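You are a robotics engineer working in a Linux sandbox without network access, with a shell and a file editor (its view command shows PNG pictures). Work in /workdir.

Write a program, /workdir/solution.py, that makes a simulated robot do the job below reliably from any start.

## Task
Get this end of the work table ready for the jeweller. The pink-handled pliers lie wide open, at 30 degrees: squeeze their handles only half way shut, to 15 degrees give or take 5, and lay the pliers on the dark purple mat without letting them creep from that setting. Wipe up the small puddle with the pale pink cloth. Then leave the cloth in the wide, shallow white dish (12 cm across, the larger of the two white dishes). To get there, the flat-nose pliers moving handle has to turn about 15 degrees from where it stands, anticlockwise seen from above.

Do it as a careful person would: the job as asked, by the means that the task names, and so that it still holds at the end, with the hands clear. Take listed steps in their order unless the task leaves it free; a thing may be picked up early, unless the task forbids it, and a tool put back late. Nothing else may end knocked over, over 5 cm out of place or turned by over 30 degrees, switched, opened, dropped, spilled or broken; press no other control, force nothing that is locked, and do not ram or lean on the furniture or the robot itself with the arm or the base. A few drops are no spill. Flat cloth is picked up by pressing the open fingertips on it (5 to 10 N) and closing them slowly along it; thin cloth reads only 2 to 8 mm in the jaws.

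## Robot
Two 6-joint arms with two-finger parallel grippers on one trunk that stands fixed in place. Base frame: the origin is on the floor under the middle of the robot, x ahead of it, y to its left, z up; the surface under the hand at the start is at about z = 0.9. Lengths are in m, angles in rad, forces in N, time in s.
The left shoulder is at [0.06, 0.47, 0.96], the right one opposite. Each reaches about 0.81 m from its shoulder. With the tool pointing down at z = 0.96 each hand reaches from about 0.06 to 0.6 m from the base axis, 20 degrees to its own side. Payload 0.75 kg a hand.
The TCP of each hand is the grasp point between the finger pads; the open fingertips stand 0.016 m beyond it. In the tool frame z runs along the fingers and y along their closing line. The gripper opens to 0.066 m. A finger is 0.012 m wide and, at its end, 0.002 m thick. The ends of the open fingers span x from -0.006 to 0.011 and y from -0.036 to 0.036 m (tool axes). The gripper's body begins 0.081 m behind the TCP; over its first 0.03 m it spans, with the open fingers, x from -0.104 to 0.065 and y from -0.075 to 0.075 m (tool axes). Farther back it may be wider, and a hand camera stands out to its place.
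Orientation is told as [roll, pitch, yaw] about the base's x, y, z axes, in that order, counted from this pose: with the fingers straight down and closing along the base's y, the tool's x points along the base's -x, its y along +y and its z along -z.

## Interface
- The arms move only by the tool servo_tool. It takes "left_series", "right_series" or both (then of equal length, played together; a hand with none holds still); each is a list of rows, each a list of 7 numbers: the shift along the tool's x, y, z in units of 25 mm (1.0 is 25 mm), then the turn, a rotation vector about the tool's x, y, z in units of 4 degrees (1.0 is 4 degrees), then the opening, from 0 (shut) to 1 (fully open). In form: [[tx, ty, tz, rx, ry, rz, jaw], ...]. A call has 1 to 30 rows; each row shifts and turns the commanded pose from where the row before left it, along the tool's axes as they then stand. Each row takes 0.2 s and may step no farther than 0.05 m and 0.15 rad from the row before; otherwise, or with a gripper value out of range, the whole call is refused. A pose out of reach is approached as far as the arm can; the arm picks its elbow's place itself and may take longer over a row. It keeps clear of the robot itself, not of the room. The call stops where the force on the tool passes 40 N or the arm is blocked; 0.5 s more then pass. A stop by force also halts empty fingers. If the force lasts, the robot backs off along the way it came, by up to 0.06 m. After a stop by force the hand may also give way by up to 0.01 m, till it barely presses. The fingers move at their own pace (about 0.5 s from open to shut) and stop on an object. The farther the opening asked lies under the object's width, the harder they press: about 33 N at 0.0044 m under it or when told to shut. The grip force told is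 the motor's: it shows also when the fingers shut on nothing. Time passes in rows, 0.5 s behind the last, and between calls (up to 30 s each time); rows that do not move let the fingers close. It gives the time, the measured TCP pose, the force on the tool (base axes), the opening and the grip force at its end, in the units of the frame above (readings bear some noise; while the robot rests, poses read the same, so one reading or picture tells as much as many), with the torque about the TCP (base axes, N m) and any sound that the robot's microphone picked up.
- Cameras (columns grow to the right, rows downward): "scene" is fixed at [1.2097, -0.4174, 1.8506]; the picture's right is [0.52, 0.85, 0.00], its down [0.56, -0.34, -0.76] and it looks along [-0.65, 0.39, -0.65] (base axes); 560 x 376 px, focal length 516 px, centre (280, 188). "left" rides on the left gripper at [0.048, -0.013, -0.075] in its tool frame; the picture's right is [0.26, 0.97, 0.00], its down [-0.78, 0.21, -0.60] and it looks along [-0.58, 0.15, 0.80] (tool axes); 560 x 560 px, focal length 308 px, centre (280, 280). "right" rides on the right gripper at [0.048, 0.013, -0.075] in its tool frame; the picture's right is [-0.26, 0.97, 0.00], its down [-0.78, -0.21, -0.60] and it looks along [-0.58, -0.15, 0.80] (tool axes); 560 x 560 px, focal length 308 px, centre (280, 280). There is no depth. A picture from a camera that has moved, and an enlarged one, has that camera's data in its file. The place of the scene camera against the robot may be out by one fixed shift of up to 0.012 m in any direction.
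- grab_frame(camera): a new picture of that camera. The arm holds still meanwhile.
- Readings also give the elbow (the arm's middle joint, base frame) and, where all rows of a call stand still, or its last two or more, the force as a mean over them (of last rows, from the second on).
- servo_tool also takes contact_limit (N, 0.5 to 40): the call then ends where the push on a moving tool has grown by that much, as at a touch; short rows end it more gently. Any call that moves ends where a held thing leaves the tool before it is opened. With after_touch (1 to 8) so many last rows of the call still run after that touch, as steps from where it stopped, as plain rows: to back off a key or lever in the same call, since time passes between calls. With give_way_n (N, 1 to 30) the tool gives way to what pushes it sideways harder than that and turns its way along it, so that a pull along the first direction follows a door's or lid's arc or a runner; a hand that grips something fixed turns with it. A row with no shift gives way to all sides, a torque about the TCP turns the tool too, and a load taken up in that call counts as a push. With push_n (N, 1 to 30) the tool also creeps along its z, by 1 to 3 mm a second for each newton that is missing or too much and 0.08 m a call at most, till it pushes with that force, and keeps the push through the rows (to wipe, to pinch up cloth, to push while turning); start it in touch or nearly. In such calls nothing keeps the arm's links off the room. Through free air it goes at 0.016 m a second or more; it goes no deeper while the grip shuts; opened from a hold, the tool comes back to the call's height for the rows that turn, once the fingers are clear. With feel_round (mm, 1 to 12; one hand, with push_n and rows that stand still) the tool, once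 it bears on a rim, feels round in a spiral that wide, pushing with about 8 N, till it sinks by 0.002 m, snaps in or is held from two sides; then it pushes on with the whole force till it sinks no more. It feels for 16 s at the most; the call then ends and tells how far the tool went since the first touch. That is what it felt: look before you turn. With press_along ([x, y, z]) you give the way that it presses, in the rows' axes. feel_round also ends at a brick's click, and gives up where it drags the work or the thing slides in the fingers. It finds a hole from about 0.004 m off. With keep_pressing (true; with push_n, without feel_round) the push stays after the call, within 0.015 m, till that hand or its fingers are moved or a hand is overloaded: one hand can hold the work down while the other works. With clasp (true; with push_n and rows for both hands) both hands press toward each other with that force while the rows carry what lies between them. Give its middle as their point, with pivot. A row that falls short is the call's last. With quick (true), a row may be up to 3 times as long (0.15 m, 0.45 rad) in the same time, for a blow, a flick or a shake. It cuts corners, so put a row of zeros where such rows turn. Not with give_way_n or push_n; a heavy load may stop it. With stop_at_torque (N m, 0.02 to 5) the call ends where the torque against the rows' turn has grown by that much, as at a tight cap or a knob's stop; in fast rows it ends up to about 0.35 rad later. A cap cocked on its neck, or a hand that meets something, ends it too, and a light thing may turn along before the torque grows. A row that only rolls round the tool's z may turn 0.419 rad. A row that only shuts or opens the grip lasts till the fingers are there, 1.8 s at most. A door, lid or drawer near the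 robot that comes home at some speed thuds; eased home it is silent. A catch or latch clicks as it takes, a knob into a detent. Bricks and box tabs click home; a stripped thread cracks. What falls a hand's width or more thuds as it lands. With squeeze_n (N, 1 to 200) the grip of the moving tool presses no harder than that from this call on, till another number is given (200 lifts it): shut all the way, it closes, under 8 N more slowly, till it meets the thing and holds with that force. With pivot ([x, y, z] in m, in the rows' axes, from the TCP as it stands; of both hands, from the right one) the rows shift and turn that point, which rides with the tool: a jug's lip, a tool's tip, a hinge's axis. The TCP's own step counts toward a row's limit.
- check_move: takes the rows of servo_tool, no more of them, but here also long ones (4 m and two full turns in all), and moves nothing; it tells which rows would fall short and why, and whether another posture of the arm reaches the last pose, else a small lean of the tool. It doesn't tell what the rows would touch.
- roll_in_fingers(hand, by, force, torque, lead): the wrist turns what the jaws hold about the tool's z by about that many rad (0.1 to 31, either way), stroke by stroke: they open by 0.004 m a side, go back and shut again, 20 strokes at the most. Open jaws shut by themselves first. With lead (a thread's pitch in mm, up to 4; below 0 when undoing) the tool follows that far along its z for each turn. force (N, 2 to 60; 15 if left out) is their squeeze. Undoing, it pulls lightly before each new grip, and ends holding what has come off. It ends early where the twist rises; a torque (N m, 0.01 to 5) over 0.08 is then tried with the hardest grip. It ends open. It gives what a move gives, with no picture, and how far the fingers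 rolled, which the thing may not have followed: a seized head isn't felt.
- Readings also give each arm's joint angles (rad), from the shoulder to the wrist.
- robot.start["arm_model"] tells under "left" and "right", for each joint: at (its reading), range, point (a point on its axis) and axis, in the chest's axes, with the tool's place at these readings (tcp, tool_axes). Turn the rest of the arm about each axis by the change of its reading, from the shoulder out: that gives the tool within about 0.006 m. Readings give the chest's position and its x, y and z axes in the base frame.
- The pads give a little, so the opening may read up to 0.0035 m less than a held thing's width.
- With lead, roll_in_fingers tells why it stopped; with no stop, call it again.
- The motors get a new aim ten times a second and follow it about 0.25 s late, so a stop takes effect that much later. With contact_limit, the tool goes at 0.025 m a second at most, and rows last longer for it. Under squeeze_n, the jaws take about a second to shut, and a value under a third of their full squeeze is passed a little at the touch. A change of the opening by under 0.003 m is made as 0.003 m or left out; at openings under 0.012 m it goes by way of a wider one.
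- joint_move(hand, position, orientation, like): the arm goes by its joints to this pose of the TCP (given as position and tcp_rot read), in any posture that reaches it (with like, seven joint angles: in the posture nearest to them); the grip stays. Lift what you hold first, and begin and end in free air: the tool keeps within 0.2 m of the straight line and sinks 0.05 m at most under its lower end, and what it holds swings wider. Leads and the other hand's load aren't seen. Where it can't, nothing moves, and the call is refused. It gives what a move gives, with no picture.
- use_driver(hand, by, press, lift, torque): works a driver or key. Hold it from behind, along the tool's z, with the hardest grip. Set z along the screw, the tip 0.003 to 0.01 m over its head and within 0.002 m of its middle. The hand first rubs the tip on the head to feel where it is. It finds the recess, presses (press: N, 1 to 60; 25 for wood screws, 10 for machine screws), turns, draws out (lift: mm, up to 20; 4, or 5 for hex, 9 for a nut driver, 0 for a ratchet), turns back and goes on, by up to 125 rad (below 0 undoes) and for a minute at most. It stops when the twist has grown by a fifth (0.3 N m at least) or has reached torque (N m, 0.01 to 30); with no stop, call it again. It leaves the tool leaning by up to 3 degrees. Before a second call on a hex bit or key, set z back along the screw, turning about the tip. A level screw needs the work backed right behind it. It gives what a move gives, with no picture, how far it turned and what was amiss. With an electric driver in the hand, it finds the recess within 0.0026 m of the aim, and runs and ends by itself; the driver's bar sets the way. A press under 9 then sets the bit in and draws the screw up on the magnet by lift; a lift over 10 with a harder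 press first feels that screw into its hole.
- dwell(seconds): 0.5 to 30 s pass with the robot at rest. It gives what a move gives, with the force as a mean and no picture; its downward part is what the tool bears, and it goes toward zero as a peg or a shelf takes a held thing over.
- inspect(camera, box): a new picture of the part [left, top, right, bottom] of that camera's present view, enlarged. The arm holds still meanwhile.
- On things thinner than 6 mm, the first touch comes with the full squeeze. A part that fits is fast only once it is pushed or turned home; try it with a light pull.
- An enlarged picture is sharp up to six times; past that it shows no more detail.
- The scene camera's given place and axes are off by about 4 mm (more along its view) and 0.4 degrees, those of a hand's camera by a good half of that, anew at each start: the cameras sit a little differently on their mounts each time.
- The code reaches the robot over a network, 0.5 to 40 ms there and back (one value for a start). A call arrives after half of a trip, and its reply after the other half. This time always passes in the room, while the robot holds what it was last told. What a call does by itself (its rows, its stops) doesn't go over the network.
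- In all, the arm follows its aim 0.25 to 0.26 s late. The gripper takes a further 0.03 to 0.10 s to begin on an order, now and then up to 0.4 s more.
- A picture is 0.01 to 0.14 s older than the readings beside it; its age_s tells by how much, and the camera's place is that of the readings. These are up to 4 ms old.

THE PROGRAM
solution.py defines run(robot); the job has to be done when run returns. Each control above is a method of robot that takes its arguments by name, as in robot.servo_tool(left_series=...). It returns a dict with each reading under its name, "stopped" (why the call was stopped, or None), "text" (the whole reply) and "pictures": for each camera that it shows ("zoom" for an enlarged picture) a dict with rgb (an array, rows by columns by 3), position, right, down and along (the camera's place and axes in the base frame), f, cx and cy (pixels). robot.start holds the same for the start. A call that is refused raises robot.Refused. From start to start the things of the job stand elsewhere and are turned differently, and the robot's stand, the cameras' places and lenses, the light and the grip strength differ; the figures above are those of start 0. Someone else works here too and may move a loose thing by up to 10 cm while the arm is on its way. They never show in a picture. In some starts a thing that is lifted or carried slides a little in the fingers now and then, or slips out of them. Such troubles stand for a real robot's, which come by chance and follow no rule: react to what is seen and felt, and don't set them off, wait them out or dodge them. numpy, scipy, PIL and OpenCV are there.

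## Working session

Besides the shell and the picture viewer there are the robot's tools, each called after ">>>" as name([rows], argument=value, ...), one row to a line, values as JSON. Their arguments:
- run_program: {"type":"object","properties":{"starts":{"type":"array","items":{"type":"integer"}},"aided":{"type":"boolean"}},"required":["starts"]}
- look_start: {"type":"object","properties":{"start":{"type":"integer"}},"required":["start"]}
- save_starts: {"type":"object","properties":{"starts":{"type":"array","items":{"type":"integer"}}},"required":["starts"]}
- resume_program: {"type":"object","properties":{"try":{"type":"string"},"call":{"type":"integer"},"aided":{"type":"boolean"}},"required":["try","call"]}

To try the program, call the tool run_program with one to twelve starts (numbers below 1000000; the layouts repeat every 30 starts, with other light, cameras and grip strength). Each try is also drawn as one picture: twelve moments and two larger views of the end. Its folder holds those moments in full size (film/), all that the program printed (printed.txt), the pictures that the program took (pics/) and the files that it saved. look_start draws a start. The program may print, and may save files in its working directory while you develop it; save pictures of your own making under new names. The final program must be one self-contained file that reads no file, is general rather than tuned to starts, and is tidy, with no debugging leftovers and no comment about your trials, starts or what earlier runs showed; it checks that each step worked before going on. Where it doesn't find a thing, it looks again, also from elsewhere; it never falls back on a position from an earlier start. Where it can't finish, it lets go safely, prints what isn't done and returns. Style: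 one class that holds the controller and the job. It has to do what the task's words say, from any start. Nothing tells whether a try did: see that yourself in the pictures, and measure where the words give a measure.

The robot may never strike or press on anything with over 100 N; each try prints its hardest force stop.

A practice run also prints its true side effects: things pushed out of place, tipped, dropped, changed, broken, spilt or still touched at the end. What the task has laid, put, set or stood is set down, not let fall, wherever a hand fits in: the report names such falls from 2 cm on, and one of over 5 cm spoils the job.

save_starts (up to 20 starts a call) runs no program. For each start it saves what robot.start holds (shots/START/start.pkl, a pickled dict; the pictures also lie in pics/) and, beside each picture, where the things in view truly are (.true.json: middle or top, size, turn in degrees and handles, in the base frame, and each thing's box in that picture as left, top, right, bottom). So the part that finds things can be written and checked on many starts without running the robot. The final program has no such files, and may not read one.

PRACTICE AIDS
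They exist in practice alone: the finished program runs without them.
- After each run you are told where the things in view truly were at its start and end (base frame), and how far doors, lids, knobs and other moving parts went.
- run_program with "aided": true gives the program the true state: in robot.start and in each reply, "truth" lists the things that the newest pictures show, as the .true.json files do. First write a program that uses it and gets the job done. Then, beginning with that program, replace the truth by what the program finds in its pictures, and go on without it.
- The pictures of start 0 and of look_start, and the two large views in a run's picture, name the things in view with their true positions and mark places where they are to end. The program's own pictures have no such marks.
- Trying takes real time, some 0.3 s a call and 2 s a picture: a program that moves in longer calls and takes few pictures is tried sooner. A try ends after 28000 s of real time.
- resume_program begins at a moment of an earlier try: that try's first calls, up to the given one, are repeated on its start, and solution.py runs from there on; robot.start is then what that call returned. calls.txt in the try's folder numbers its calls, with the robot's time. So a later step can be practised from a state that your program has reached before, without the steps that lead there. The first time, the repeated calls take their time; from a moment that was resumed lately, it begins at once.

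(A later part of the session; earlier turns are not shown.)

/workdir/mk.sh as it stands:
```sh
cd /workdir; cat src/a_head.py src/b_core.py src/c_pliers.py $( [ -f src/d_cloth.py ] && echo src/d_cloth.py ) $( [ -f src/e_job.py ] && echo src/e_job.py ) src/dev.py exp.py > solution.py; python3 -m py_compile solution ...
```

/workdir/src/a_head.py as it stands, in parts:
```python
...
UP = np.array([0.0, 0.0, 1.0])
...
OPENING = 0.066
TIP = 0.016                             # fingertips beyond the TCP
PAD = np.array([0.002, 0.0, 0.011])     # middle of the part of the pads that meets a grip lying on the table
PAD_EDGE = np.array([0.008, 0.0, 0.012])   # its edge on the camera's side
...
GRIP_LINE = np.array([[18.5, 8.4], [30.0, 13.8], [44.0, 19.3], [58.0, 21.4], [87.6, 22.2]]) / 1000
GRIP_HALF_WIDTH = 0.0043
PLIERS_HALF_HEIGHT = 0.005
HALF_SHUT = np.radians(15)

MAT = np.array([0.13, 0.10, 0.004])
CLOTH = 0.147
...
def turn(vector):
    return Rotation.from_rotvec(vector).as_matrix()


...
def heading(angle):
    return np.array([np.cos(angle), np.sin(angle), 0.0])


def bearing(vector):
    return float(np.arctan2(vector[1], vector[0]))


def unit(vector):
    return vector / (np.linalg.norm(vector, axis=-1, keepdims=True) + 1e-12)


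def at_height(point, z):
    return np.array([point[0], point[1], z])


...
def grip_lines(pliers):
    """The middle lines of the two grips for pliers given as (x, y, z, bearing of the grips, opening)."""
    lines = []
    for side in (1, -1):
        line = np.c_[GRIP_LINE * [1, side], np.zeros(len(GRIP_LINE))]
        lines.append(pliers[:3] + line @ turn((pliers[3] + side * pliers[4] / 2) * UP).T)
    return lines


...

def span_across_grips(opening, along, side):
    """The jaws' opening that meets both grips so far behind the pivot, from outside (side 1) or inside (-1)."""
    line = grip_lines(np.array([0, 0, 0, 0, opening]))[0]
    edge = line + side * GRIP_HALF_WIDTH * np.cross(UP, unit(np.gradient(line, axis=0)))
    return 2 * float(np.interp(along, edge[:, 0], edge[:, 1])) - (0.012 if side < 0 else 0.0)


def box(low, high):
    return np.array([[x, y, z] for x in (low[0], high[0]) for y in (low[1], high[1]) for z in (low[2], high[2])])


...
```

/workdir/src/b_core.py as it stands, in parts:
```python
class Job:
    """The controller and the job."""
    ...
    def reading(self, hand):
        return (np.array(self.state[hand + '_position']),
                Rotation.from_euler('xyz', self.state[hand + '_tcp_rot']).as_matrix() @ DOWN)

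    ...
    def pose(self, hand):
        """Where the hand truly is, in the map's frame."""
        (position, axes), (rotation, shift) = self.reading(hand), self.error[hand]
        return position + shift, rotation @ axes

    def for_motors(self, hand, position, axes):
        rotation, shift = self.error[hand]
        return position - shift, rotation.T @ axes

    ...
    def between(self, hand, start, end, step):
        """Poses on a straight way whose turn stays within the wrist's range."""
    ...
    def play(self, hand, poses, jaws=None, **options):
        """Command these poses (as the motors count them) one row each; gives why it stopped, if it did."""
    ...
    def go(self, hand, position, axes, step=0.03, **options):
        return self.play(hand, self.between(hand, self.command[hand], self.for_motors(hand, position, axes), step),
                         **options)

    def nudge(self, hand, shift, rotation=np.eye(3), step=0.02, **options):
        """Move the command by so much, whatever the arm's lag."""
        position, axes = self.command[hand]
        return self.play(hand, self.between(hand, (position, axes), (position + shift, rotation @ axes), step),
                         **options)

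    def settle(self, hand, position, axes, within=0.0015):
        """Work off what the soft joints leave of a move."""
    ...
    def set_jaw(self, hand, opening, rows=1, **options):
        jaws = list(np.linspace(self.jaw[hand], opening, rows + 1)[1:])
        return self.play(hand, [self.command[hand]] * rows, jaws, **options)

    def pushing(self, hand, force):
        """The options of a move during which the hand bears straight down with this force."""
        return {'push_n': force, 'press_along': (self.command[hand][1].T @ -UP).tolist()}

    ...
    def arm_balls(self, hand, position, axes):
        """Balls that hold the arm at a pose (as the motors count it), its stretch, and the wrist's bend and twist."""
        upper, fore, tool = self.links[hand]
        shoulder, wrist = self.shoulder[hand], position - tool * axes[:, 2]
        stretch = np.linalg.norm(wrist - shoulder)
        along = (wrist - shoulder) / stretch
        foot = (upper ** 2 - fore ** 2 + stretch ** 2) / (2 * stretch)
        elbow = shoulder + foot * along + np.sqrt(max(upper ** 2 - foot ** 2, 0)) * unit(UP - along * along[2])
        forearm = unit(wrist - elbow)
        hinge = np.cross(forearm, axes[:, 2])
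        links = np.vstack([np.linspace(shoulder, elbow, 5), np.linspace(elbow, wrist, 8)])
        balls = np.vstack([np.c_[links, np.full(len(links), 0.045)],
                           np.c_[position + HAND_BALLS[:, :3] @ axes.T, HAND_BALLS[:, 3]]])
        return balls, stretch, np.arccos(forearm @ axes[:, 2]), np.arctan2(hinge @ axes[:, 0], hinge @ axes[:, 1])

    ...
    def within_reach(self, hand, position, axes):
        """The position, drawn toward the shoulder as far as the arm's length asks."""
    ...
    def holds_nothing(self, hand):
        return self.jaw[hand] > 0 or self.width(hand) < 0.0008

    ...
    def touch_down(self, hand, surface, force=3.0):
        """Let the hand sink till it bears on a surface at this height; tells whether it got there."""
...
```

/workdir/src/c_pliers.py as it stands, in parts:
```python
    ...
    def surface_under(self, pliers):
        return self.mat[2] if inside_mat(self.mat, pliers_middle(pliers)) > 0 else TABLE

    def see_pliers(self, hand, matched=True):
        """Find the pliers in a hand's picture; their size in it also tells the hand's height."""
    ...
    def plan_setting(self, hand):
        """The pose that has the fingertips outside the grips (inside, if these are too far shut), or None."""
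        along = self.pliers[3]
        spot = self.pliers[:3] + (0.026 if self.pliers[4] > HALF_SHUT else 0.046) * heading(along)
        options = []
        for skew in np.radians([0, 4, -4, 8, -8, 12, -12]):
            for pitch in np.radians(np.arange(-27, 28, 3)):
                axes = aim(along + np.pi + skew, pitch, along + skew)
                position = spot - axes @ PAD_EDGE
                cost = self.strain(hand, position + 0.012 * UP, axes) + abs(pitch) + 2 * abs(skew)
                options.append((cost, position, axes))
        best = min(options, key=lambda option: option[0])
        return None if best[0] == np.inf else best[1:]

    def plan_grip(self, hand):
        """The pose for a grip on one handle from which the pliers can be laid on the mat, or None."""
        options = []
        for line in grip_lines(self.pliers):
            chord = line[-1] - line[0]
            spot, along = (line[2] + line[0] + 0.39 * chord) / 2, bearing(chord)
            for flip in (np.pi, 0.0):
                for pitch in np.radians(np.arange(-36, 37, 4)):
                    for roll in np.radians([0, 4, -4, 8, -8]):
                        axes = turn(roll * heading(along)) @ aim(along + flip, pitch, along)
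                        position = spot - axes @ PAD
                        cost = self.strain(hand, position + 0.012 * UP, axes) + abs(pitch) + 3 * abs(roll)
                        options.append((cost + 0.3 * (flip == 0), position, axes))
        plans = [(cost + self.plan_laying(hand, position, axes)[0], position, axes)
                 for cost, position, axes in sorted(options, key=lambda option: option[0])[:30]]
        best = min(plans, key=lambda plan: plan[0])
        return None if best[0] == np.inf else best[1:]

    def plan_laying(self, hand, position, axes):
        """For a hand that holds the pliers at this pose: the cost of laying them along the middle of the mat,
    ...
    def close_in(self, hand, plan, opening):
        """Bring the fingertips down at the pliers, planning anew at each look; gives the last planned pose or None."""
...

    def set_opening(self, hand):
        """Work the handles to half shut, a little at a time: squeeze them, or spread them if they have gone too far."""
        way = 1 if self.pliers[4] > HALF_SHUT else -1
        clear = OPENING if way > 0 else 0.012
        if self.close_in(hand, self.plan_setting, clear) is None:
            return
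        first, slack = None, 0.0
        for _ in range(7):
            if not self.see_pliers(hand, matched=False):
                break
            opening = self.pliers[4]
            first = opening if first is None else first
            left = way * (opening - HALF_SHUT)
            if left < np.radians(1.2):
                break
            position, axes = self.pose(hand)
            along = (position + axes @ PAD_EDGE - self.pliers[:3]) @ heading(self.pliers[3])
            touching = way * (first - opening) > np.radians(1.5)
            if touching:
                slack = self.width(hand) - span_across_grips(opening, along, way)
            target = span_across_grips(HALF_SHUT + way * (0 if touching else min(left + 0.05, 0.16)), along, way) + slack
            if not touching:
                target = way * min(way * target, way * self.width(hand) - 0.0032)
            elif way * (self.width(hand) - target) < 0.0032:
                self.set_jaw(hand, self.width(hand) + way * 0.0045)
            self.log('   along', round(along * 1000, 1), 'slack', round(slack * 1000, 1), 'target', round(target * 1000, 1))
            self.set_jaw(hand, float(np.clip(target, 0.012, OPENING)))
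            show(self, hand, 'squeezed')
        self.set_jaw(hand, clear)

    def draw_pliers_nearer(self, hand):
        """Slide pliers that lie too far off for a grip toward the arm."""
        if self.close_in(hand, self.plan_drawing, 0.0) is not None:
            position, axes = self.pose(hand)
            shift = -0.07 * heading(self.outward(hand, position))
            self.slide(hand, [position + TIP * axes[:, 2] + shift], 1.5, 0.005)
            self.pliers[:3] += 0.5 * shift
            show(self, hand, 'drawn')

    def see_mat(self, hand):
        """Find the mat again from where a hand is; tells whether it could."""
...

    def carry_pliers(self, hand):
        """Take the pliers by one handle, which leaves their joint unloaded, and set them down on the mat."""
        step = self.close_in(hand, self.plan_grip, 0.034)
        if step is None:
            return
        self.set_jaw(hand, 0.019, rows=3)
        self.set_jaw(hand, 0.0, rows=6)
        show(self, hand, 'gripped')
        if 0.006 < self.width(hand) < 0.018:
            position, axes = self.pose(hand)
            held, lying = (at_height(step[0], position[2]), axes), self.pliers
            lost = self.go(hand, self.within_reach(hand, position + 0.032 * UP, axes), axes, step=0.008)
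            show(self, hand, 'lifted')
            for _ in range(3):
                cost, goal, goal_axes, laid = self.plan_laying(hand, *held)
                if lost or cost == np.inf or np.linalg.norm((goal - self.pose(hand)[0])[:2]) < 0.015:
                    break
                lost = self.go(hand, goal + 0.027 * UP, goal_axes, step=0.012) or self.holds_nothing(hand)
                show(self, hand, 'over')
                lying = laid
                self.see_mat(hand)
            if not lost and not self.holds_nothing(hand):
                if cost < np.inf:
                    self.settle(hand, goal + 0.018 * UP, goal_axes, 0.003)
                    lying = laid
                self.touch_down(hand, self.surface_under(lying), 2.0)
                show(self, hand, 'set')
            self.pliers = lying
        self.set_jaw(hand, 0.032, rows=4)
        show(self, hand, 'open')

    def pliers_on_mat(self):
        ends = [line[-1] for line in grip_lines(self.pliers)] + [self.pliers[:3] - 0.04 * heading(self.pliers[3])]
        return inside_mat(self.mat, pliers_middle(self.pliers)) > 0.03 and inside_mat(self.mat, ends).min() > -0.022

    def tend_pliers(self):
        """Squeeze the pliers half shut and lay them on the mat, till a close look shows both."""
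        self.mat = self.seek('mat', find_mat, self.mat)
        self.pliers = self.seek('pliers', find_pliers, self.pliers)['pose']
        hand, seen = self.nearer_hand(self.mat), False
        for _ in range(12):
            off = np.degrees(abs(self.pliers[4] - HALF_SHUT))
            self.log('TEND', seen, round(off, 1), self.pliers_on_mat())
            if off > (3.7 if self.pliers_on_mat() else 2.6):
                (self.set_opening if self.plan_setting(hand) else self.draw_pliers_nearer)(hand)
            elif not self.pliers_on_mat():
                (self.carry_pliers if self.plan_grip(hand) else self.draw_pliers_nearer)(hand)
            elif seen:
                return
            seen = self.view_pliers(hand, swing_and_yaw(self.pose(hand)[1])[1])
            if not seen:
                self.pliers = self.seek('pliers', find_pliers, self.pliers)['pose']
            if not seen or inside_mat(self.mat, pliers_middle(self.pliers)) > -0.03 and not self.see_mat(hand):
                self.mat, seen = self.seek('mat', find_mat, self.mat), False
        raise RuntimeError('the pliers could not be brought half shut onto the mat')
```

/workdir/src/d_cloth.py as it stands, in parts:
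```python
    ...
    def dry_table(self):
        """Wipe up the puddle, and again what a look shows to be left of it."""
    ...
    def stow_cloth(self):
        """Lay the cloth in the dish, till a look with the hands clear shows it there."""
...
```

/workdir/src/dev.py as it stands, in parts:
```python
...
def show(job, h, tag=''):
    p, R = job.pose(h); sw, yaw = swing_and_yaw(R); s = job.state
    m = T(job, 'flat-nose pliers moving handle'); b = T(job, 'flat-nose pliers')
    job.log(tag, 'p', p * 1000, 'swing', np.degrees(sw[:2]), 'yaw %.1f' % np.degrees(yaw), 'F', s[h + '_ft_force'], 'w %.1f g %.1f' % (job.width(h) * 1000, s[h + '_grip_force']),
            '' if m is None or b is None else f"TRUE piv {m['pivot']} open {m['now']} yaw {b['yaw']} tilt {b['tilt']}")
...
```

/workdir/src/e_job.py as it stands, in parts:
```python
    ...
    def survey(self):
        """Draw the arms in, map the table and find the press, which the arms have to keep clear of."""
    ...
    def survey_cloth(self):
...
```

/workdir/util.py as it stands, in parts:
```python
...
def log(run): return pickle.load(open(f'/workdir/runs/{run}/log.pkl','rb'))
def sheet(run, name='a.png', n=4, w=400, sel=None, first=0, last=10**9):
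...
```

```bash
cd /workdir && python3 - <<'EOF'
s=open('src/b_core.py').read()
s=s.replace("np.arccos(forearm @ axes[:, 2]),","np.arccos(np.clip(forearm @ axes[:, 2], -1, 1)),")
s=s.replace('''    def pushing(self, hand, force):''','''    def ease_jaw(self, hand, opening):
        """Move the fingers in the shortest steps they can make, so that they push a light thing but don't kick it."""
        steps = max(1, int(abs(opening - self.jaw[hand]) / JAW_STEP))
        jaws = list(np.repeat(np.linspace(self.jaw[hand], opening, steps + 1)[1:], 3))
        return self.play(hand, [self.command[hand]] * len(jaws), jaws)

    def glide(self, hand, position, axes):
        """Go to a pose in short stretches, making up after each for the sag of the soft joints."""
        poses = self.between(hand, self.reading(hand), self.for_motors(hand, position, axes), 0.011)
        for first in range(0, len(poses), 4):
            lag = self.command[hand][0][2] - self.reading(hand)[0][2]
            stopped = self.play(hand, [(p + np.clip(lag, 0, 0.025) * UP, a) for p, a in poses[first:first + 4]])
            show(self, hand, 'glide')
            if stopped:
                return stopped
        return None

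    def pushing(self, hand, force):''')
open('src/b_core.py','w').write(s)

s=open('src/a_head.py').read()
s=s.replace("TIP = 0.016 ","JAW_STEP = 0.0031                       # the least change of the opening that the fingers follow\nTIP = 0.016 ")
s=s.replace("GRIP_HALF_WIDTH = 0.0043\n","GRIP_HALF_WIDTH = 0.0043\nHOLD = np.array([0.0447, 0.0165, 0.232])   # the middle of a grip's bend, and the bearing at which it lies between the pads\n")
old=s[s.index('def span_across_grips('):s.index('def box(low, high):')]
new='''def span_across_grips(opening, along):
    """How wide the pliers are across their grips, so far behind the pivot."""
    line = grip_lines(np.array([0, 0, 0, 0, opening]))[0]
    edge = line + GRIP_HALF_WIDTH * np.cross(UP, unit(np.gradient(line, axis=0)))
    return 2 * float(np.interp(along, edge[:, 0], edge[:, 1]))


'''
s=s.replace(old,new)
open('src/a_head.py','w').write(s)

s=open('src/c_pliers.py').read()
s=s.replace('''        """The pose that has the fingertips outside the grips (inside, if these are too far shut), or None."""''','''        """The pose that has the fingertips on either side of the two grips, or None."""''')
s=s.replace("(0.026 if self.pliers[4] > HALF_SHUT else 0.046) * heading(along)","0.026 * heading(along)")
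s=s.replace('''        for line in grip_lines(self.pliers):
            chord = line[-1] - line[0]
            spot, along = (line[2] + line[0] + 0.39 * chord) / 2, bearing(chord)
''','''        for side in (1, -1):
            along = self.pliers[3] + side * (self.pliers[4] / 2 + HOLD[2])
            spot = self.pliers[:3] + turn((along - side * HOLD[2]) * UP) @ (HOLD * [1, side, 0])
''')
old=s[s.index('    def set_opening(self, hand):'):s.index('    def draw_pliers_nearer(')]
new='''    def squeeze_pliers(self, hand):
        """Squeeze the handles half shut, a little at a time."""
        if self.close_in(hand, self.plan_setting, OPENING) is None:
            return
        for _ in range(16):
            if not self.see_pliers(hand, matched=False) or self.pliers[4] < HALF_SHUT + np.radians(1.2):
                break
            position, axes = self.pose(hand)
            along = (position + axes @ PAD_EDGE - self.pliers[:3]) @ heading(self.pliers[3])
            span, width = span_across_grips(self.pliers[4], along), self.width(hand)
            left = span - span_across_grips(HALF_SHUT, along)
            self.log('   along', round(along * 1000, 1), 'span', round(span * 1000, 1), 'left', round(left * 1000, 1))
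            if left < JAW_STEP:
                self.set_jaw(hand, width + JAW_STEP + 0.001)
            self.set_jaw(hand, width - min(left, JAW_STEP + 0.0001))
            show(self, hand, 'squeezed')
        self.ease_jaw(hand, OPENING)

    def trim_opening(self, hand):
        """Turn the held handle about the pivot till the pliers are half shut again; the other half lies still."""
        for _ in range(6):
            if not self.see_pliers(hand, matched=False):
                return
            position, axes = self.pose(hand)
            self.log('   hand off', axes.T @ (position + axes @ PAD - self.pliers[:3]) * 1000)
            miss = HALF_SHUT - self.pliers[4]
            if abs(miss) < np.radians(1.6):
                return
            side = np.sign(np.cross(heading(self.pliers[3]), position - self.pliers[:3])[2])
            rotation = turn(side * np.clip(0.9 * miss, -0.1, 0.1) * UP)
            self.nudge(hand, (rotation - np.eye(3)) @ (position - self.pliers[:3]), rotation, step=0.003)
            show(self, hand, 'trimmed')

'''
s=s.replace(old,new)
old=s[s.index('    def carry_pliers(self, hand):'):s.index('    def pliers_on_mat(')]
new='''    def carry_pliers(self, hand):
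        """Take the pliers by one handle, which leaves their joint unloaded, and set them down on the mat."""
        if self.close_in(hand, self.plan_grip, 0.033) is None:
            return
        self.see_pliers(hand, matched=False); st = self.plan_grip(hand); self.log('   landed off', self.pose(hand)[1].T @ (self.pose(hand)[0] - st[0]) * 1000 if st else None)
        self.ease_jaw(hand, 0.0135)
        show(self, hand, 'eased')
        self.set_jaw(hand, 0.0)
        show(self, hand, 'gripped')
        if 0.006 < self.width(hand) < 0.018:
            self.trim_opening(hand)
            if not self.pliers_on_mat():
                self.move_to_mat(hand)
        self.ease_jaw(hand, 0.031)
        show(self, hand, 'open')

    def move_to_mat(self, hand):
        """Lift the held pliers a little, bring them over the mat, wherever that lies by then, and lower them."""
        held, lying = self.pose(hand), self.pliers
        lost = self.go(hand, self.within_reach(hand, held[0] + 0.035 * UP, held[1]), held[1], step=0.008)
        for _ in range(3):
            short = held[0][2] + CARRY - self.pose(hand)[0][2]
            if not lost and short > 0.003:
                lost = self.nudge(hand, short * UP, step=0.006)
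        show(self, hand, 'lifted')
        for _ in range(4):
            cost, goal, axes, laid = self.plan_laying(hand, *held)
            if lost or cost == np.inf or np.linalg.norm((goal - self.pose(hand)[0])[:2]) < 0.015:
                break
            lost = self.glide(hand, at_height(goal, held[0][2] + CARRY), axes) or self.holds_nothing(hand)
            lying = laid
            self.see_mat(hand)
        if not lost and not self.holds_nothing(hand):
            if cost < np.inf:
                self.settle(hand, goal + 0.02 * UP, axes, 0.003)
                lying = laid
            self.touch_down(hand, self.surface_under(lying), 2.0)
            show(self, hand, 'set')
        self.pliers = lying
        if not self.holds_nothing(hand):
            self.trim_opening(hand)

'''
s=s.replace(old,new)
old=s[s.index("            off = np.degrees(abs(self.pliers[4] - HALF_SHUT))"):s.index("            elif seen:")]
new='''            miss = np.degrees(self.pliers[4] - HALF_SHUT)
            self.log('TEND', seen, round(miss, 1), self.pliers_on_mat())
            if miss > 6:
                (self.squeeze_pliers if self.plan_setting(hand) else self.draw_pliers_nearer)(hand)
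            elif abs(miss) > 3.5 or not self.pliers_on_mat():
                (self.carry_pliers if self.plan_grip(hand) else self.draw_pliers_nearer)(hand)
'''
s=s.replace(old,new)
open('src/c_pliers.py','w').write(s)
s=open('src/a_head.py').read()
s=s.replace("HALF_SHUT = np.radians(15)\n","HALF_SHUT = np.radians(15)\nCARRY = 0.033                           # how high over the table they are carried\n")
open('src/a_head.py','w').write(s)
EOF
cat > exp.py <<'EOF'
def main(robot):
    j = Job(robot)
    j.survey()
    j.ckpt('survey')
    j.tend_pliers()
    j.survey_cloth()
    j.ckpt('pliers')
    j.dry_table()
    j.ckpt('dry')
    j.stow_cloth()
EOF
sh mk.sh
```

```text
(no output)
```

>>> run_program(starts=[4,15], aided=true)

```text
start 4: the program crashed; ended at 240 s after 137 calls; force stops 0; side effects: none; picture: runs/018_start4/film.png
truly, at the start (base frame, m): flat-nose pliers moving handle middle [0.543, -0.238, 0.905], turned to 30.0 degrees (shut 0.0, open 30.0); flat-nose pliers middle [0.504, -0.222, 0.905], turned -119.0 degrees; bead mat top [0.36, -0.264, 0.904], turned 7.0 degrees; polishing cloth middle [0.388, -0.044, 0.901], its own corners [[0.461, 0.035, 0.902], [0.314, 0.029, 0.902], [0.316, -0.118, 0.901], [0.463, -0.111, 0.901]], 100% lying open; drip dish top [0.565, 0.126, 0.904], turned 176.0 degrees; plain ring middle [0.42, 0.08, 0.903], turned 180.0 degrees; bead mat middle [0.36, -0.264, 0.902], turned 7.0 degrees; plain ring middle [0.47, 0.08, 0.903], turned 180.0 degrees; ring reducing press ram middle [0.47, 0.26, 1.037], slid to -0.0 (shut 0.0, open 0.046); ring reducing press lever middle [0.5, 0.234, 1.203], turned to -0.0 degrees (shut 0.0, open 65.0); drip dish middle [0.565, 0.126, 0.911],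 turned 176.0 degrees; glass bead middle [0.571, 0.273, 0.909], turned 161.0 degrees; glass bead middle [0.57, 0.289, 0.909], turned -178.0 degrees; glass bead middle [0.589, 0.271, 0.909], turned 176.0 degrees; glass bead middle [0.59, 0.288, 0.909], turned 156.0 degrees; glass bead middle [0.571, 0.313, 0.909], turned 157.0 degrees
truly, at the end (base frame, m): flat-nose pliers moving handle middle [0.339, -0.253, 0.909], turned to 13.6 degrees (shut 0.0, open 30.0); flat-nose pliers middle [0.36, -0.28, 0.909], turned 15.0 degrees; bead mat top [0.358, -0.268, 0.904], turned 8.0 degrees; polishing cloth middle [0.568, 0.13, 0.916], its own corners [[0.59, 0.152, 0.905], [0.547, 0.122, 0.907], [0.564, 0.088, 0.905], [0.576, 0.131, 0.914]], 26% lying open; drip dish top [0.565, 0.126, 0.904], turned 176.0 degrees; drip dish middle [0.565, 0.126, 0.911], turned 176.0 degrees; plain ring middle [0.47, 0.08, 0.903], turned 180.0 degrees; plain ring middle [0.42, 0.08, 0.903], turned 180.0 degrees; ring reducing press ram middle [0.47, 0.26, 1.037], slid to -0.0 (shut 0.0, open 0.046); glass bead middle [0.571, 0.273, 0.909], turned 161.0 degrees; glass bead middle [0.589, 0.271, 0.909], turned 176.0 degrees; glass bead middle [0.57, 0.289, 0.909], turned -178.0 degrees; glass bead middle [0.621, 0.272, 0.909], turned 171.0 degrees; glass bead middle [0.59, 0.288, 0.909], turned 156.0 degrees; glass bead middle [0.64, 0.271, 0.909], turned 174.0 degrees; glass bead middle [0.621, 0.289, 0.909], turned -180.0 degrees
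truly, parts that move: flat-nose pliers moving handle turns from 0 (shut) to 30 (open) degrees: 30 at the start, 13.6 to 30 on the way, 13.6 at the end; ring reducing press ram slides from 0 (shut) to 46 (open) mm: -0 at the start, -0 to -0 on the way, -0 at the end; ring reducing press lever turns from 0 (shut) to 65 (open) degrees: -0 at the start, -0 to -0 on the way, -0 at the end
Traceback (most recent call last):
  File "solution.py", line 1403, in run
    main(_Rec(robot))
    ~~~~^^^^^^^^^^^^^
  File "solution.py", line 1427, in main
    j.stow_cloth()
    ~~~~~~~~~~~~^^
  File "solution.py", line 1320, in stow_cloth
    self.put_cloth_down(hand, self.dish)
    ~~~~~~~~~~~~~~~~~~~^^^^^^^^^^^^^^^^^
  File "solution.py", line 1237, in put_cloth_down
    self.park(hand)
    ~~~~~~~~~^^^^^^
  File "solution.py", line 809, in park
    self.travel(hand, position + shift, rotation @ axes)
    ~~~~~~~~~~~^^^^^^^^^^^^^^^^^^^^^^^^^^^^^^^^^^^^^^^^^
  File "solution.py", line 787, in travel
    raise RuntimeError(f'there is no clear way for the {hand} hand')
RuntimeError: there is no clear way for the left hand

start 15: the program crashed; ended at 248 s after 158 calls; force stops 0; side effects: cloth is still touched; picture: runs/018_start15/film.png
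truly, at the start (base frame, m): flat-nose pliers moving handle middle [0.532, -0.059, 0.905], turned to 30.0 degrees (shut 0.0, open 30.0); flat-nose pliers middle [0.49, -0.064, 0.905], turned -90.0 degrees; bead mat top [0.336, -0.122, 0.904], turned -152.0 degrees; polishing cloth middle [0.388, 0.106, 0.901], its own corners [[0.461, 0.185, 0.902], [0.314, 0.179, 0.902], [0.316, 0.032, 0.901], [0.463, 0.039, 0.901]], 100% lying open; drip dish top [0.625, 0.264, 0.904], turned 75.0 degrees; plain ring middle [0.42, 0.23, 0.903], turned 180.0 degrees; bead mat middle [0.336, -0.122, 0.902], turned -152.0 degrees; plain ring middle [0.47, 0.23, 0.903], turned 180.0 degrees; ring reducing press ram middle [0.47, 0.41, 1.037], slid to -0.0 (shut 0.0, open 0.046); ring reducing press lever middle [0.5, 0.384, 1.203], turned to -0.0 degrees (shut 0.0, open 65.0); drip dish middle [0.625, 0.264, 0.911], turned 75.0 degrees
truly, at the end (base frame, m): flat-nose pliers moving handle middle [0.315, -0.118, 0.909], turned to 16.3 degrees (shut 0.0, open 30.0); flat-nose pliers middle [0.344, -0.138, 0.909], turned 35.0 degrees; bead mat top [0.337, -0.123, 0.904], turned -152.0 degrees; polishing cloth middle [0.627, 0.263, 1.006], its own corners [[0.616, 0.263, 0.981], [0.582, 0.236, 0.988], [0.659, 0.263, 0.992], [0.65, 0.292, 0.968]], 17% lying open; drip dish top [0.625, 0.264, 0.904], turned 74.0 degrees; drip dish middle [0.625, 0.264, 0.911], turned 74.0 degrees; steel bench block middle [0.77, 0.23, 0.915], turned 0.0 degrees; glass bead middle [0.64, 0.421, 0.909], turned 174.0 degrees; glass bead middle [0.622, 0.422, 0.909], turned 171.0 degrees; plain ring middle [0.47, 0.23, 0.903], turned 180.0 degrees; glass bead middle [0.589, 0.421, 0.909], turned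 176.0 degrees; glass bead middle [0.571, 0.423, 0.909], turned 161.0 degrees; glass bead middle [0.621, 0.439, 0.909], turned -180.0 degrees; glass bead middle [0.639, 0.439, 0.909], turned -175.0 degrees; glass bead middle [0.59, 0.438, 0.909], turned 156.0 degrees; glass bead middle [0.57, 0.439, 0.909], turned -178.0 degrees
truly, parts that move: flat-nose pliers moving handle turns from 0 (shut) to 30 (open) degrees: 30 at the start, 15.4 to 30 on the way, 16.3 at the end; ring reducing press ram slides from 0 (shut) to 46 (open) mm: -0 at the start, -0 to -0 on the way, -0 at the end; ring reducing press lever turns from 0 (shut) to 65 (open) degrees: -0 at the start, -0 to -0 on the way, -0 at the end; composing table clasps drawer slides from 0 (shut) to 668 (open) mm: 0 at the start, 0 to 0 on the way, 0 at the end; composing table chains drawer slides from 0 (shut) to 668 (open) mm: 0 at the start, 0 to 0 on the way, 0 at the end
Traceback (most recent call last):
  File "solution.py", line 1403, in run
    main(_Rec(robot))
    ~~~~^^^^^^^^^^^^^
  File "solution.py", line 1427, in main
    j.stow_cloth()
    ~~~~~~~~~~~~^^
  File "solution.py", line 1308, in stow_cloth
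    self.hang_over(hand, dish)
    ~~~~~~~~~~~~~~^^^^^^^^^^^^
  File "solution.py", line 1222, in hang_over
    raise RuntimeError(f'the {hand} hand cannot reach {np.round(spot[:2], 2)}')
RuntimeError: the left hand cannot reach [0.8 0.2]
```

```bash
cd /workdir && cat > lg.sh <<'EOF'
# compact log view
sed -e 's/np.float64(\([-0-9.e]*\))/\1/g' -e 's/array(\(\[[^]]*\]\))/\1/g' -e 's/ F \[[^]]*\]//' -e 's/  */ /g' -e 's/\[ /[/g' -e 's/^\[[0-9]*s /[/' runs/$1/dev.txt | grep -v "travel\|touch:\|close_in" 
EOF
sh lg.sh 018_start4
```

```text
[#9] press [457.8 251.6 900. ]
[#9] CKPT survey call 8
[#11] TEND False 16.0 False
[#15] look right 0.76 True error [-0.2 1.2 -2.4] [-17.8 -12.7 -0.2]
[#15] pliers ([483. , -257.8, 905. , 46.3, 29.7], 0.999, 0.95, 0.95) TRUE [0.501, -0.248, 0.905] open 30.0 yaw -119.0 tilt 0
[#17] pliers ([507.5, -307.4, 905. , 70.4, 15.5], 1.003, 0.93, 0.95) TRUE [0.528, -0.301, 0.905] open 15.7 yaw -99.0 tilt 0
[#20] pliers ([526.7, -333.5, 905. , 88. , 13.2], 0.99, 0.95, 0.98) TRUE [0.545, -0.322, 0.905] open 13.7 yaw -85.0 tilt 0
[#24] pliers ([526.6, -333.6, 905. , 88. , 13.2], 1.003, 0.95, 0.95) TRUE [0.545, -0.322, 0.905] open 13.7 yaw -85.0 tilt 0
[#27] pliers ([526.5, -333.4, 905. , 87.9, 13.4], 1.005, 0.95, 0.95) TRUE [0.545, -0.322, 0.905] open 13.7 yaw -85.0 tilt 0
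[#34] landed True p [527.5 -314.8 916.5] swing [0.2 -0.7] yaw -92.3 w 66.0 g 0.1 TRUE piv [0.545, -0.322, 0.905] open 13.7 yaw -85.0 tilt 0
[#35] pliers ([526.6, -333. , 905. , 87.9, 13.5], 0.999, 0.96, 0.95) TRUE [0.545, -0.322, 0.905] open 13.7 yaw -85.0 tilt 0
[#41] look right 0.79 True error [-0.4 0.6 -2.2] [-21.1 -10.8 -0.2]
[#41] pliers ([524.1, -331.8, 905. , 88.1, 13.1], 0.995, 0.95, 1.0) TRUE [0.545, -0.322, 0.905] open 13.7 yaw -85.0 tilt 0
[#41] TEND True -1.9 False
[#45] look right 0.83 True error [-0.7 1.1 -2.6] [-20.1 -9.8 -0.2]
[#45] pliers ([524.2, -331.5, 905. , 87.6, 13.1], 0.993, 0.93, 1.0) TRUE [0.545, -0.322, 0.905] open 13.7 yaw -85.0 tilt 0
[#48] pliers ([524.2, -330.9, 905. , 87.6, 13.4], 0.999, 0.94, 0.88) TRUE [0.545, -0.322, 0.905] open 13.7 yaw -85.0 tilt 0
[#50] pliers ([524.7, -330.4, 905. , 87.6, 13.5], 1.005, 0.93, 0.82) TRUE [0.545, -0.322, 0.905] open 13.7 yaw -85.0 tilt 0
[#53] landed True p [548.2 -290.6 915.4] swing [-0.1 -0.2] yaw -112.3 w 33.2 g 0.0 TRUE piv [0.545, -0.322, 0.905] open 13.7 yaw -85.0 tilt 0
[#54] pliers ([525. , -329.4, 905. , 87.9, 13.9], 1.012, 0.84, 0.72) TRUE [0.545, -0.322, 0.905] open 13.7 yaw -85.0 tilt 0
[#54] landed off [0.5 1.1 -0.4]
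 STOP 54 servo_tool stopped in row 18 (right hand): the held thing left the tool; the commanded pose is now the measured one
[#55] eased p [547.9 -289.3 916.5] swing [0.1 -0.3] yaw -112.3 w 13.4 g 32.5 TRUE piv [0.545, -0.322, 0.905] open 14.4 yaw -85.0 tilt 0
[#56] gripped p [547.8 -289.3 916.6] swing [0.1 -0.3] yaw -112.3 w 13.4 g 33.0 TRUE piv [0.545, -0.322, 0.905] open 14.2 yaw -85.0 tilt 0
[#57] pliers ([525.2, -330. , 905. , 87.6, 14.1], 0.993, 0.83, 0.68) TRUE [0.545, -0.322, 0.905] open 14.2 yaw -85.0 tilt 0
[#57] hand off [47.6 5.4 0.1]
[#59] lifted p [547.2 -290. 951. ] swing [-0.1 0.2] yaw -112.2 w 13.4 g 32.9 TRUE piv [0.545, -0.322, 0.94] open 14.1 yaw -85.0 tilt 1
[#60] glide p [518.7 -285.4 943.3] swing [-0.6 1.7] yaw -100.3 w 13.4 g 33.3 TRUE piv [0.525, -0.322, 0.931] open 14.1 yaw -73.0 tilt 2
[#61] glide p [491.2 -283.7 954.9] swing [-0.3 1.5] yaw -87.4 w 13.4 g 32.6 TRUE piv [0.508, -0.322, 0.942] open 14.1 yaw -60.0 tilt 3
[#62] glide p [463. -278.9 950.4] swing [-0.5 1.4] yaw -75.3 w 13.4 g 33.0 TRUE piv [0.489, -0.317, 0.937] open 14.1 yaw -48.0 tilt 3
[#63] glide p [435. -274.6 950.3] swing [-0.5 1.3] yaw -62.7 w 13.4 g 32.9 TRUE piv [0.471, -0.31, 0.937] open 14.1 yaw -35.0 tilt 3
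[#64] glide p [405.6 -269.7 953.4] swing [-0.5 1.2] yaw -50.4 w 13.4 g 32.7 TRUE piv [0.45, -0.301, 0.939] open 14.1 yaw -23.0 tilt 3
[#65] glide p [376.9 -264.7 949.6] swing [-0.5 0.7] yaw -37.5 w 13.4 g 32.9 TRUE piv [0.43, -0.29, 0.936] open 14.1 yaw -10.0 tilt 3
[#66] glide p [348.8 -261.5 949.5] swing [-0.5 0.5] yaw -25.0 w 13.4 g 32.8 TRUE piv [0.408, -0.279, 0.936] open 14.1 yaw 2.0 tilt 3
[#67] glide p [320.2 -255.8 949.9] swing [-0.3 0.4] yaw -12.9 w 13.4 g 33.3 TRUE piv [0.384, -0.265, 0.936] open 14.1 yaw 14.0 tilt 3
[#68] mat by hand [339.2 -271.1 904. 7.3] TRUE [0.36, -0.264, 0.904] 7.0
[#73] set p [317.7 -252.8 921.3] swing [0.9 -1.6] yaw -12.1 w 13.4 g 32.8 TRUE piv [0.382, -0.261, 0.909] open 13.8 yaw 15.0 tilt 1
[#74] pliers ([361.3, -267.8, 909. , 187.9, 13.7], 0.993, 0.91, 0.6) TRUE [0.382, -0.261, 0.909] open 13.8 yaw 15.0 tilt 1
[#74] hand off [46.8 5.7 -1.6]
[#75] open p [318.2 -251.2 920.2] swing [1.4 -1.4] yaw -12.3 w 30.4 g 0.0 TRUE piv [0.381, -0.264, 0.909] open 13.6 yaw 15.0 tilt 0
[#80] look right 0.69 True error [0.1 0.7 -1.9] [-22.4 -13.6 0.4]
[#80] pliers ([358.9, -274.7, 909. , 188.7, 12.8], 0.98, 0.92, 1.0) TRUE [0.38, -0.265, 0.909] open 13.6 yaw 15.0 tilt 0
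[#81] mat by hand [337.4 -277.9 904. 8.6] TRUE [0.358, -0.268, 0.904] 8.0
[#81] TEND True -2.2 True
[#86] puddle [477.8 -130.5 900. ] 17.84 dish [552. 117.4 904. ] room [326. 0. 900.]
[#86] CKPT pliers call 85
[#86] wipe costs {'left': inf, 'right': 0.15541486227688664}
[#87] cloth ([370.2, -52.3, 900. ], 1.0, 0) TRUE [0.388, -0.044, 0.901] None
[#91] look right 0.82 True error [-0.6 1.1 -2.5] [-16.3 -13. -1.2]
[#91] cloth ([370.2, -51.8, 900. ], 0.89, 0) TRUE [0.388, -0.044, 0.901] None
[#93] overlap 0.99 TRUE [0.388, -0.044, 0.901] None
[#93] hover p [367.7 -56.8 940.8] swing [9.4 -6.9] yaw 53.3 w 65.6 g 0.0 TRUE piv [0.38, -0.265, 0.909] open 13.6 yaw 15.0 tilt 0
[#97] pinched p [369.5 -53.1 919. ] swing [10.5 -7.7] yaw 53.3 w 2.2 g 9.6 TRUE piv [0.38, -0.265, 0.909] open 13.6 yaw 15.0 tilt 0
[#98] lifted p [368.8 -55.5 1027.9] swing [8.4 -5.9] yaw 53.4 w 2.2 g 9.2 TRUE piv [0.38, -0.265, 0.909] open 13.6 yaw 15.0 tilt 0
[#101] wipe start p [413.7 -90.3 919.4] swing [0.9 -1.6] yaw 39.7 w 2.2 g 8.7 TRUE piv [0.38, -0.265, 0.909] open 13.6 yaw 15.0 tilt 0
[#103] wipe end p [465.3 -121.2 917.6] swing [1.3 -3.1] yaw 38.7 w 2.2 g 9.5 TRUE piv [0.38, -0.265, 0.909] open 13.6 yaw 15.0 tilt 0
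[#108] DROPS 0.32 [498.8 -143.5 900. ]
[#108] CKPT dry call 107
[#114] lowered p [323.4 -4.6 948.4] swing [13.9 -7.9] yaw 60.3 w 2.2 g 8.8 TRUE piv [0.38, -0.265, 0.909] open 13.6 yaw 15.0 tilt 0
[#118] cloth ([327.1, 9.3, 900. ], 1.0, 41) TRUE [0.336, 0.012, 0.916] None
[#122] look left 0.72 True error [2.1 2. 0.8] [-13.2 0.7 -1.8]
[#122] cloth ([317.7, 9.4, 900. ], 1.0, 44) TRUE [0.336, 0.012, 0.916] None
[#125] overlap 0.81 TRUE [0.336, 0.012, 0.916] None
[#125] hover p [315. 11.1 986.1] swing [-7.1 -4. ] yaw -60.8 w 66.0 g 0.1 TRUE piv [0.38, -0.265, 0.909] open 13.6 yaw 15.0 tilt 0
[#130] pinched p [319.1 7.8 920.1] swing [-8.2 -4.9] yaw -60.9 w 7.0 g 29.7 TRUE piv [0.38, -0.265, 0.909] open 13.6 yaw 15.0 tilt 0
[#131] lifted p [318.3 9.1 1031. ] swing [-6.6 -3.6] yaw -60.6 w 6.4 g 27.1 TRUE piv [0.38, -0.265, 0.909] open 13.6 yaw 15.0 tilt 0
[#134] dish [553.1 123.1 904. ] TRUE [0.565, 0.126, 0.904]
[#135] dish [552. 117.2 904. ] TRUE [0.565, 0.126, 0.904]
[#136] lowered p [540.7 116. 938.4] swing [7.1 -34. ] yaw 8.4 w 6.2 g 26.0 TRUE piv [0.38, -0.265, 0.909] open 13.6 yaw 15.0 tilt 0
```

```bash
cd /workdir && sed -n 5,22p runs/018_start4/dev.txt | cut -c1-200; python3 -c "
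from util import *
sheet('018_start4','a.png',n=4,w=450,first=12,last=23)
L=log('018_start4')
for i in range(11,20): print(i,L[i][0],L[i][2]['time_s'],L[i][2]['right_position'],L[i][2]['right_ft_force'],L[i][2]['stopped'],[l for l in L[i][2]['text'].split('\n') if 'sound' in l or 'heard' in l])
"
```

```text
[10s #11] TEND False 16.0 False
[13s #12] travel right 0 gap 369
[17s #15] look right 0.76 True error [-0.2  1.2 -2.4] [-17.8 -12.7  -0.2]
[17s #15]    pliers (array([ 483. , -257.8,  905. ,   46.3,   29.7]), np.float64(0.999), 0.95, np.float64(0.95)) TRUE [0.501, -0.248, 0.905] open 30.0 yaw -119.0 tilt 0
[20s #16] close_in p [ 494.4 -242.7  951.7] swing [0.4 0.5] yaw -133.7 F [8.6, 6.0, 5.3] w 66.0 g 0.0 TRUE piv [0.527, -0.3, 0.905] open 15.7 yaw -100.0 tilt 0
[20s #17]    pliers (array([ 507.5, -307.4,  905. ,   70.4,   15.5]), np.float64(1.003), 0.93, np.float64(0.95)) TRUE [0.528, -0.301, 0.905] open 15.7 yaw -99.0 tilt 0
[20s #17] travel right 0 gap 396
[26s #19] close_in p [ 513.9 -290.3  945.8] swing [0.1 1. ] yaw -109.8 F [15.4, 6.1, 4.4] w 66.0 g 0.1 TRUE piv [0.545, -0.322, 0.905] open 13.7 yaw -85.0 tilt 0
[26s #20]    pliers (array([ 526.7, -333.5,  905. ,   88. ,   13.2]), np.float64(0.99), 0.95, np.float64(0.98)) TRUE [0.545, -0.322, 0.905] open 13.7 yaw -85.0 tilt 0
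[29s #21] travel right 0 gap 447
[31s #23] close_in p [ 527.5 -313.6  956.6] swing [ 0.5 -0.1] yaw -92.2 F [5.0, 0.6, 6.9] w 66.0 g 0.0 TRUE piv [0.545, -0.322, 0.905] open 13.7 yaw -85.0 tilt 0
[31s #24]    pliers (array([ 526.6, -333.6,  905. ,   88. ,   13.2]), np.float64(1.003), 0.95, np.float64(0.95)) TRUE [0.545, -0.322, 0.905] open 13.7 yaw -85.0 tilt 0
[34s #26] close_in p [ 528.4 -314.8  934.7] swing [ 0.5 -0.2] yaw -92.2 F [3.1, 1.8, 7.5] w 66.0 g 0.0 TRUE piv [0.545, -0.322, 0.905] open 13.7 yaw -85.0 tilt 0
[34s #27]    pliers (array([ 526.5, -333.4,  905. ,   87.9,   13.4]), np.float64(1.005), 0.95, np.float64(0.95)) TRUE [0.545, -0.322, 0.905] open 13.7 yaw -85.0 tilt 0
[41s #33] touch: gap 14.4 sunk 13.8 [3.1, 0.4, 5.7]
[43s #34] touch: gap 0.6 sunk 0.1 [11.6, 4.2, 13.1]
[43s #34] landed True p [ 527.5 -314.8  916.5] swing [ 0.2 -0.7] yaw -92.3 F [11.6, 4.2, 13.1] w 66.0 g 0.1 TRUE piv [0.545, -0.322, 0.905] open 13.7 yaw -85.0 tilt 0
[43s #35]    pliers (array([ 526.6, -333. ,  905. ,   87.9,   13.5]), np.float64(0.999), 0.96, np.float64(0.95)) TRUE [0.545, -0.322, 0.905] open 13.7 yaw -85.0 tilt 0
11 servo_tool 12.8 [0.2744, -0.5073, 1.0975] [-8.9, 2.1, -6.3] None []
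12 servo_tool 16.6 [0.5081, -0.2295, 0.9892] [-21.4, -11.6, -7.6] None []Traceback (most recent call last):
  File "<string>", line 5, in <module>
    for i in range(11,20): print(i,L[i][0],L[i][2]['time_s'],L[i][2]['right_position'],L[i][2]['right_ft_force'],L[i][2]['stopped'],[l for l in L[i][2]['text'].split('\n') if 'sound' in l or 'heard' in l])
                                           ~~~~~~~^^^^^^^^^^
KeyError: 'time_s'
```

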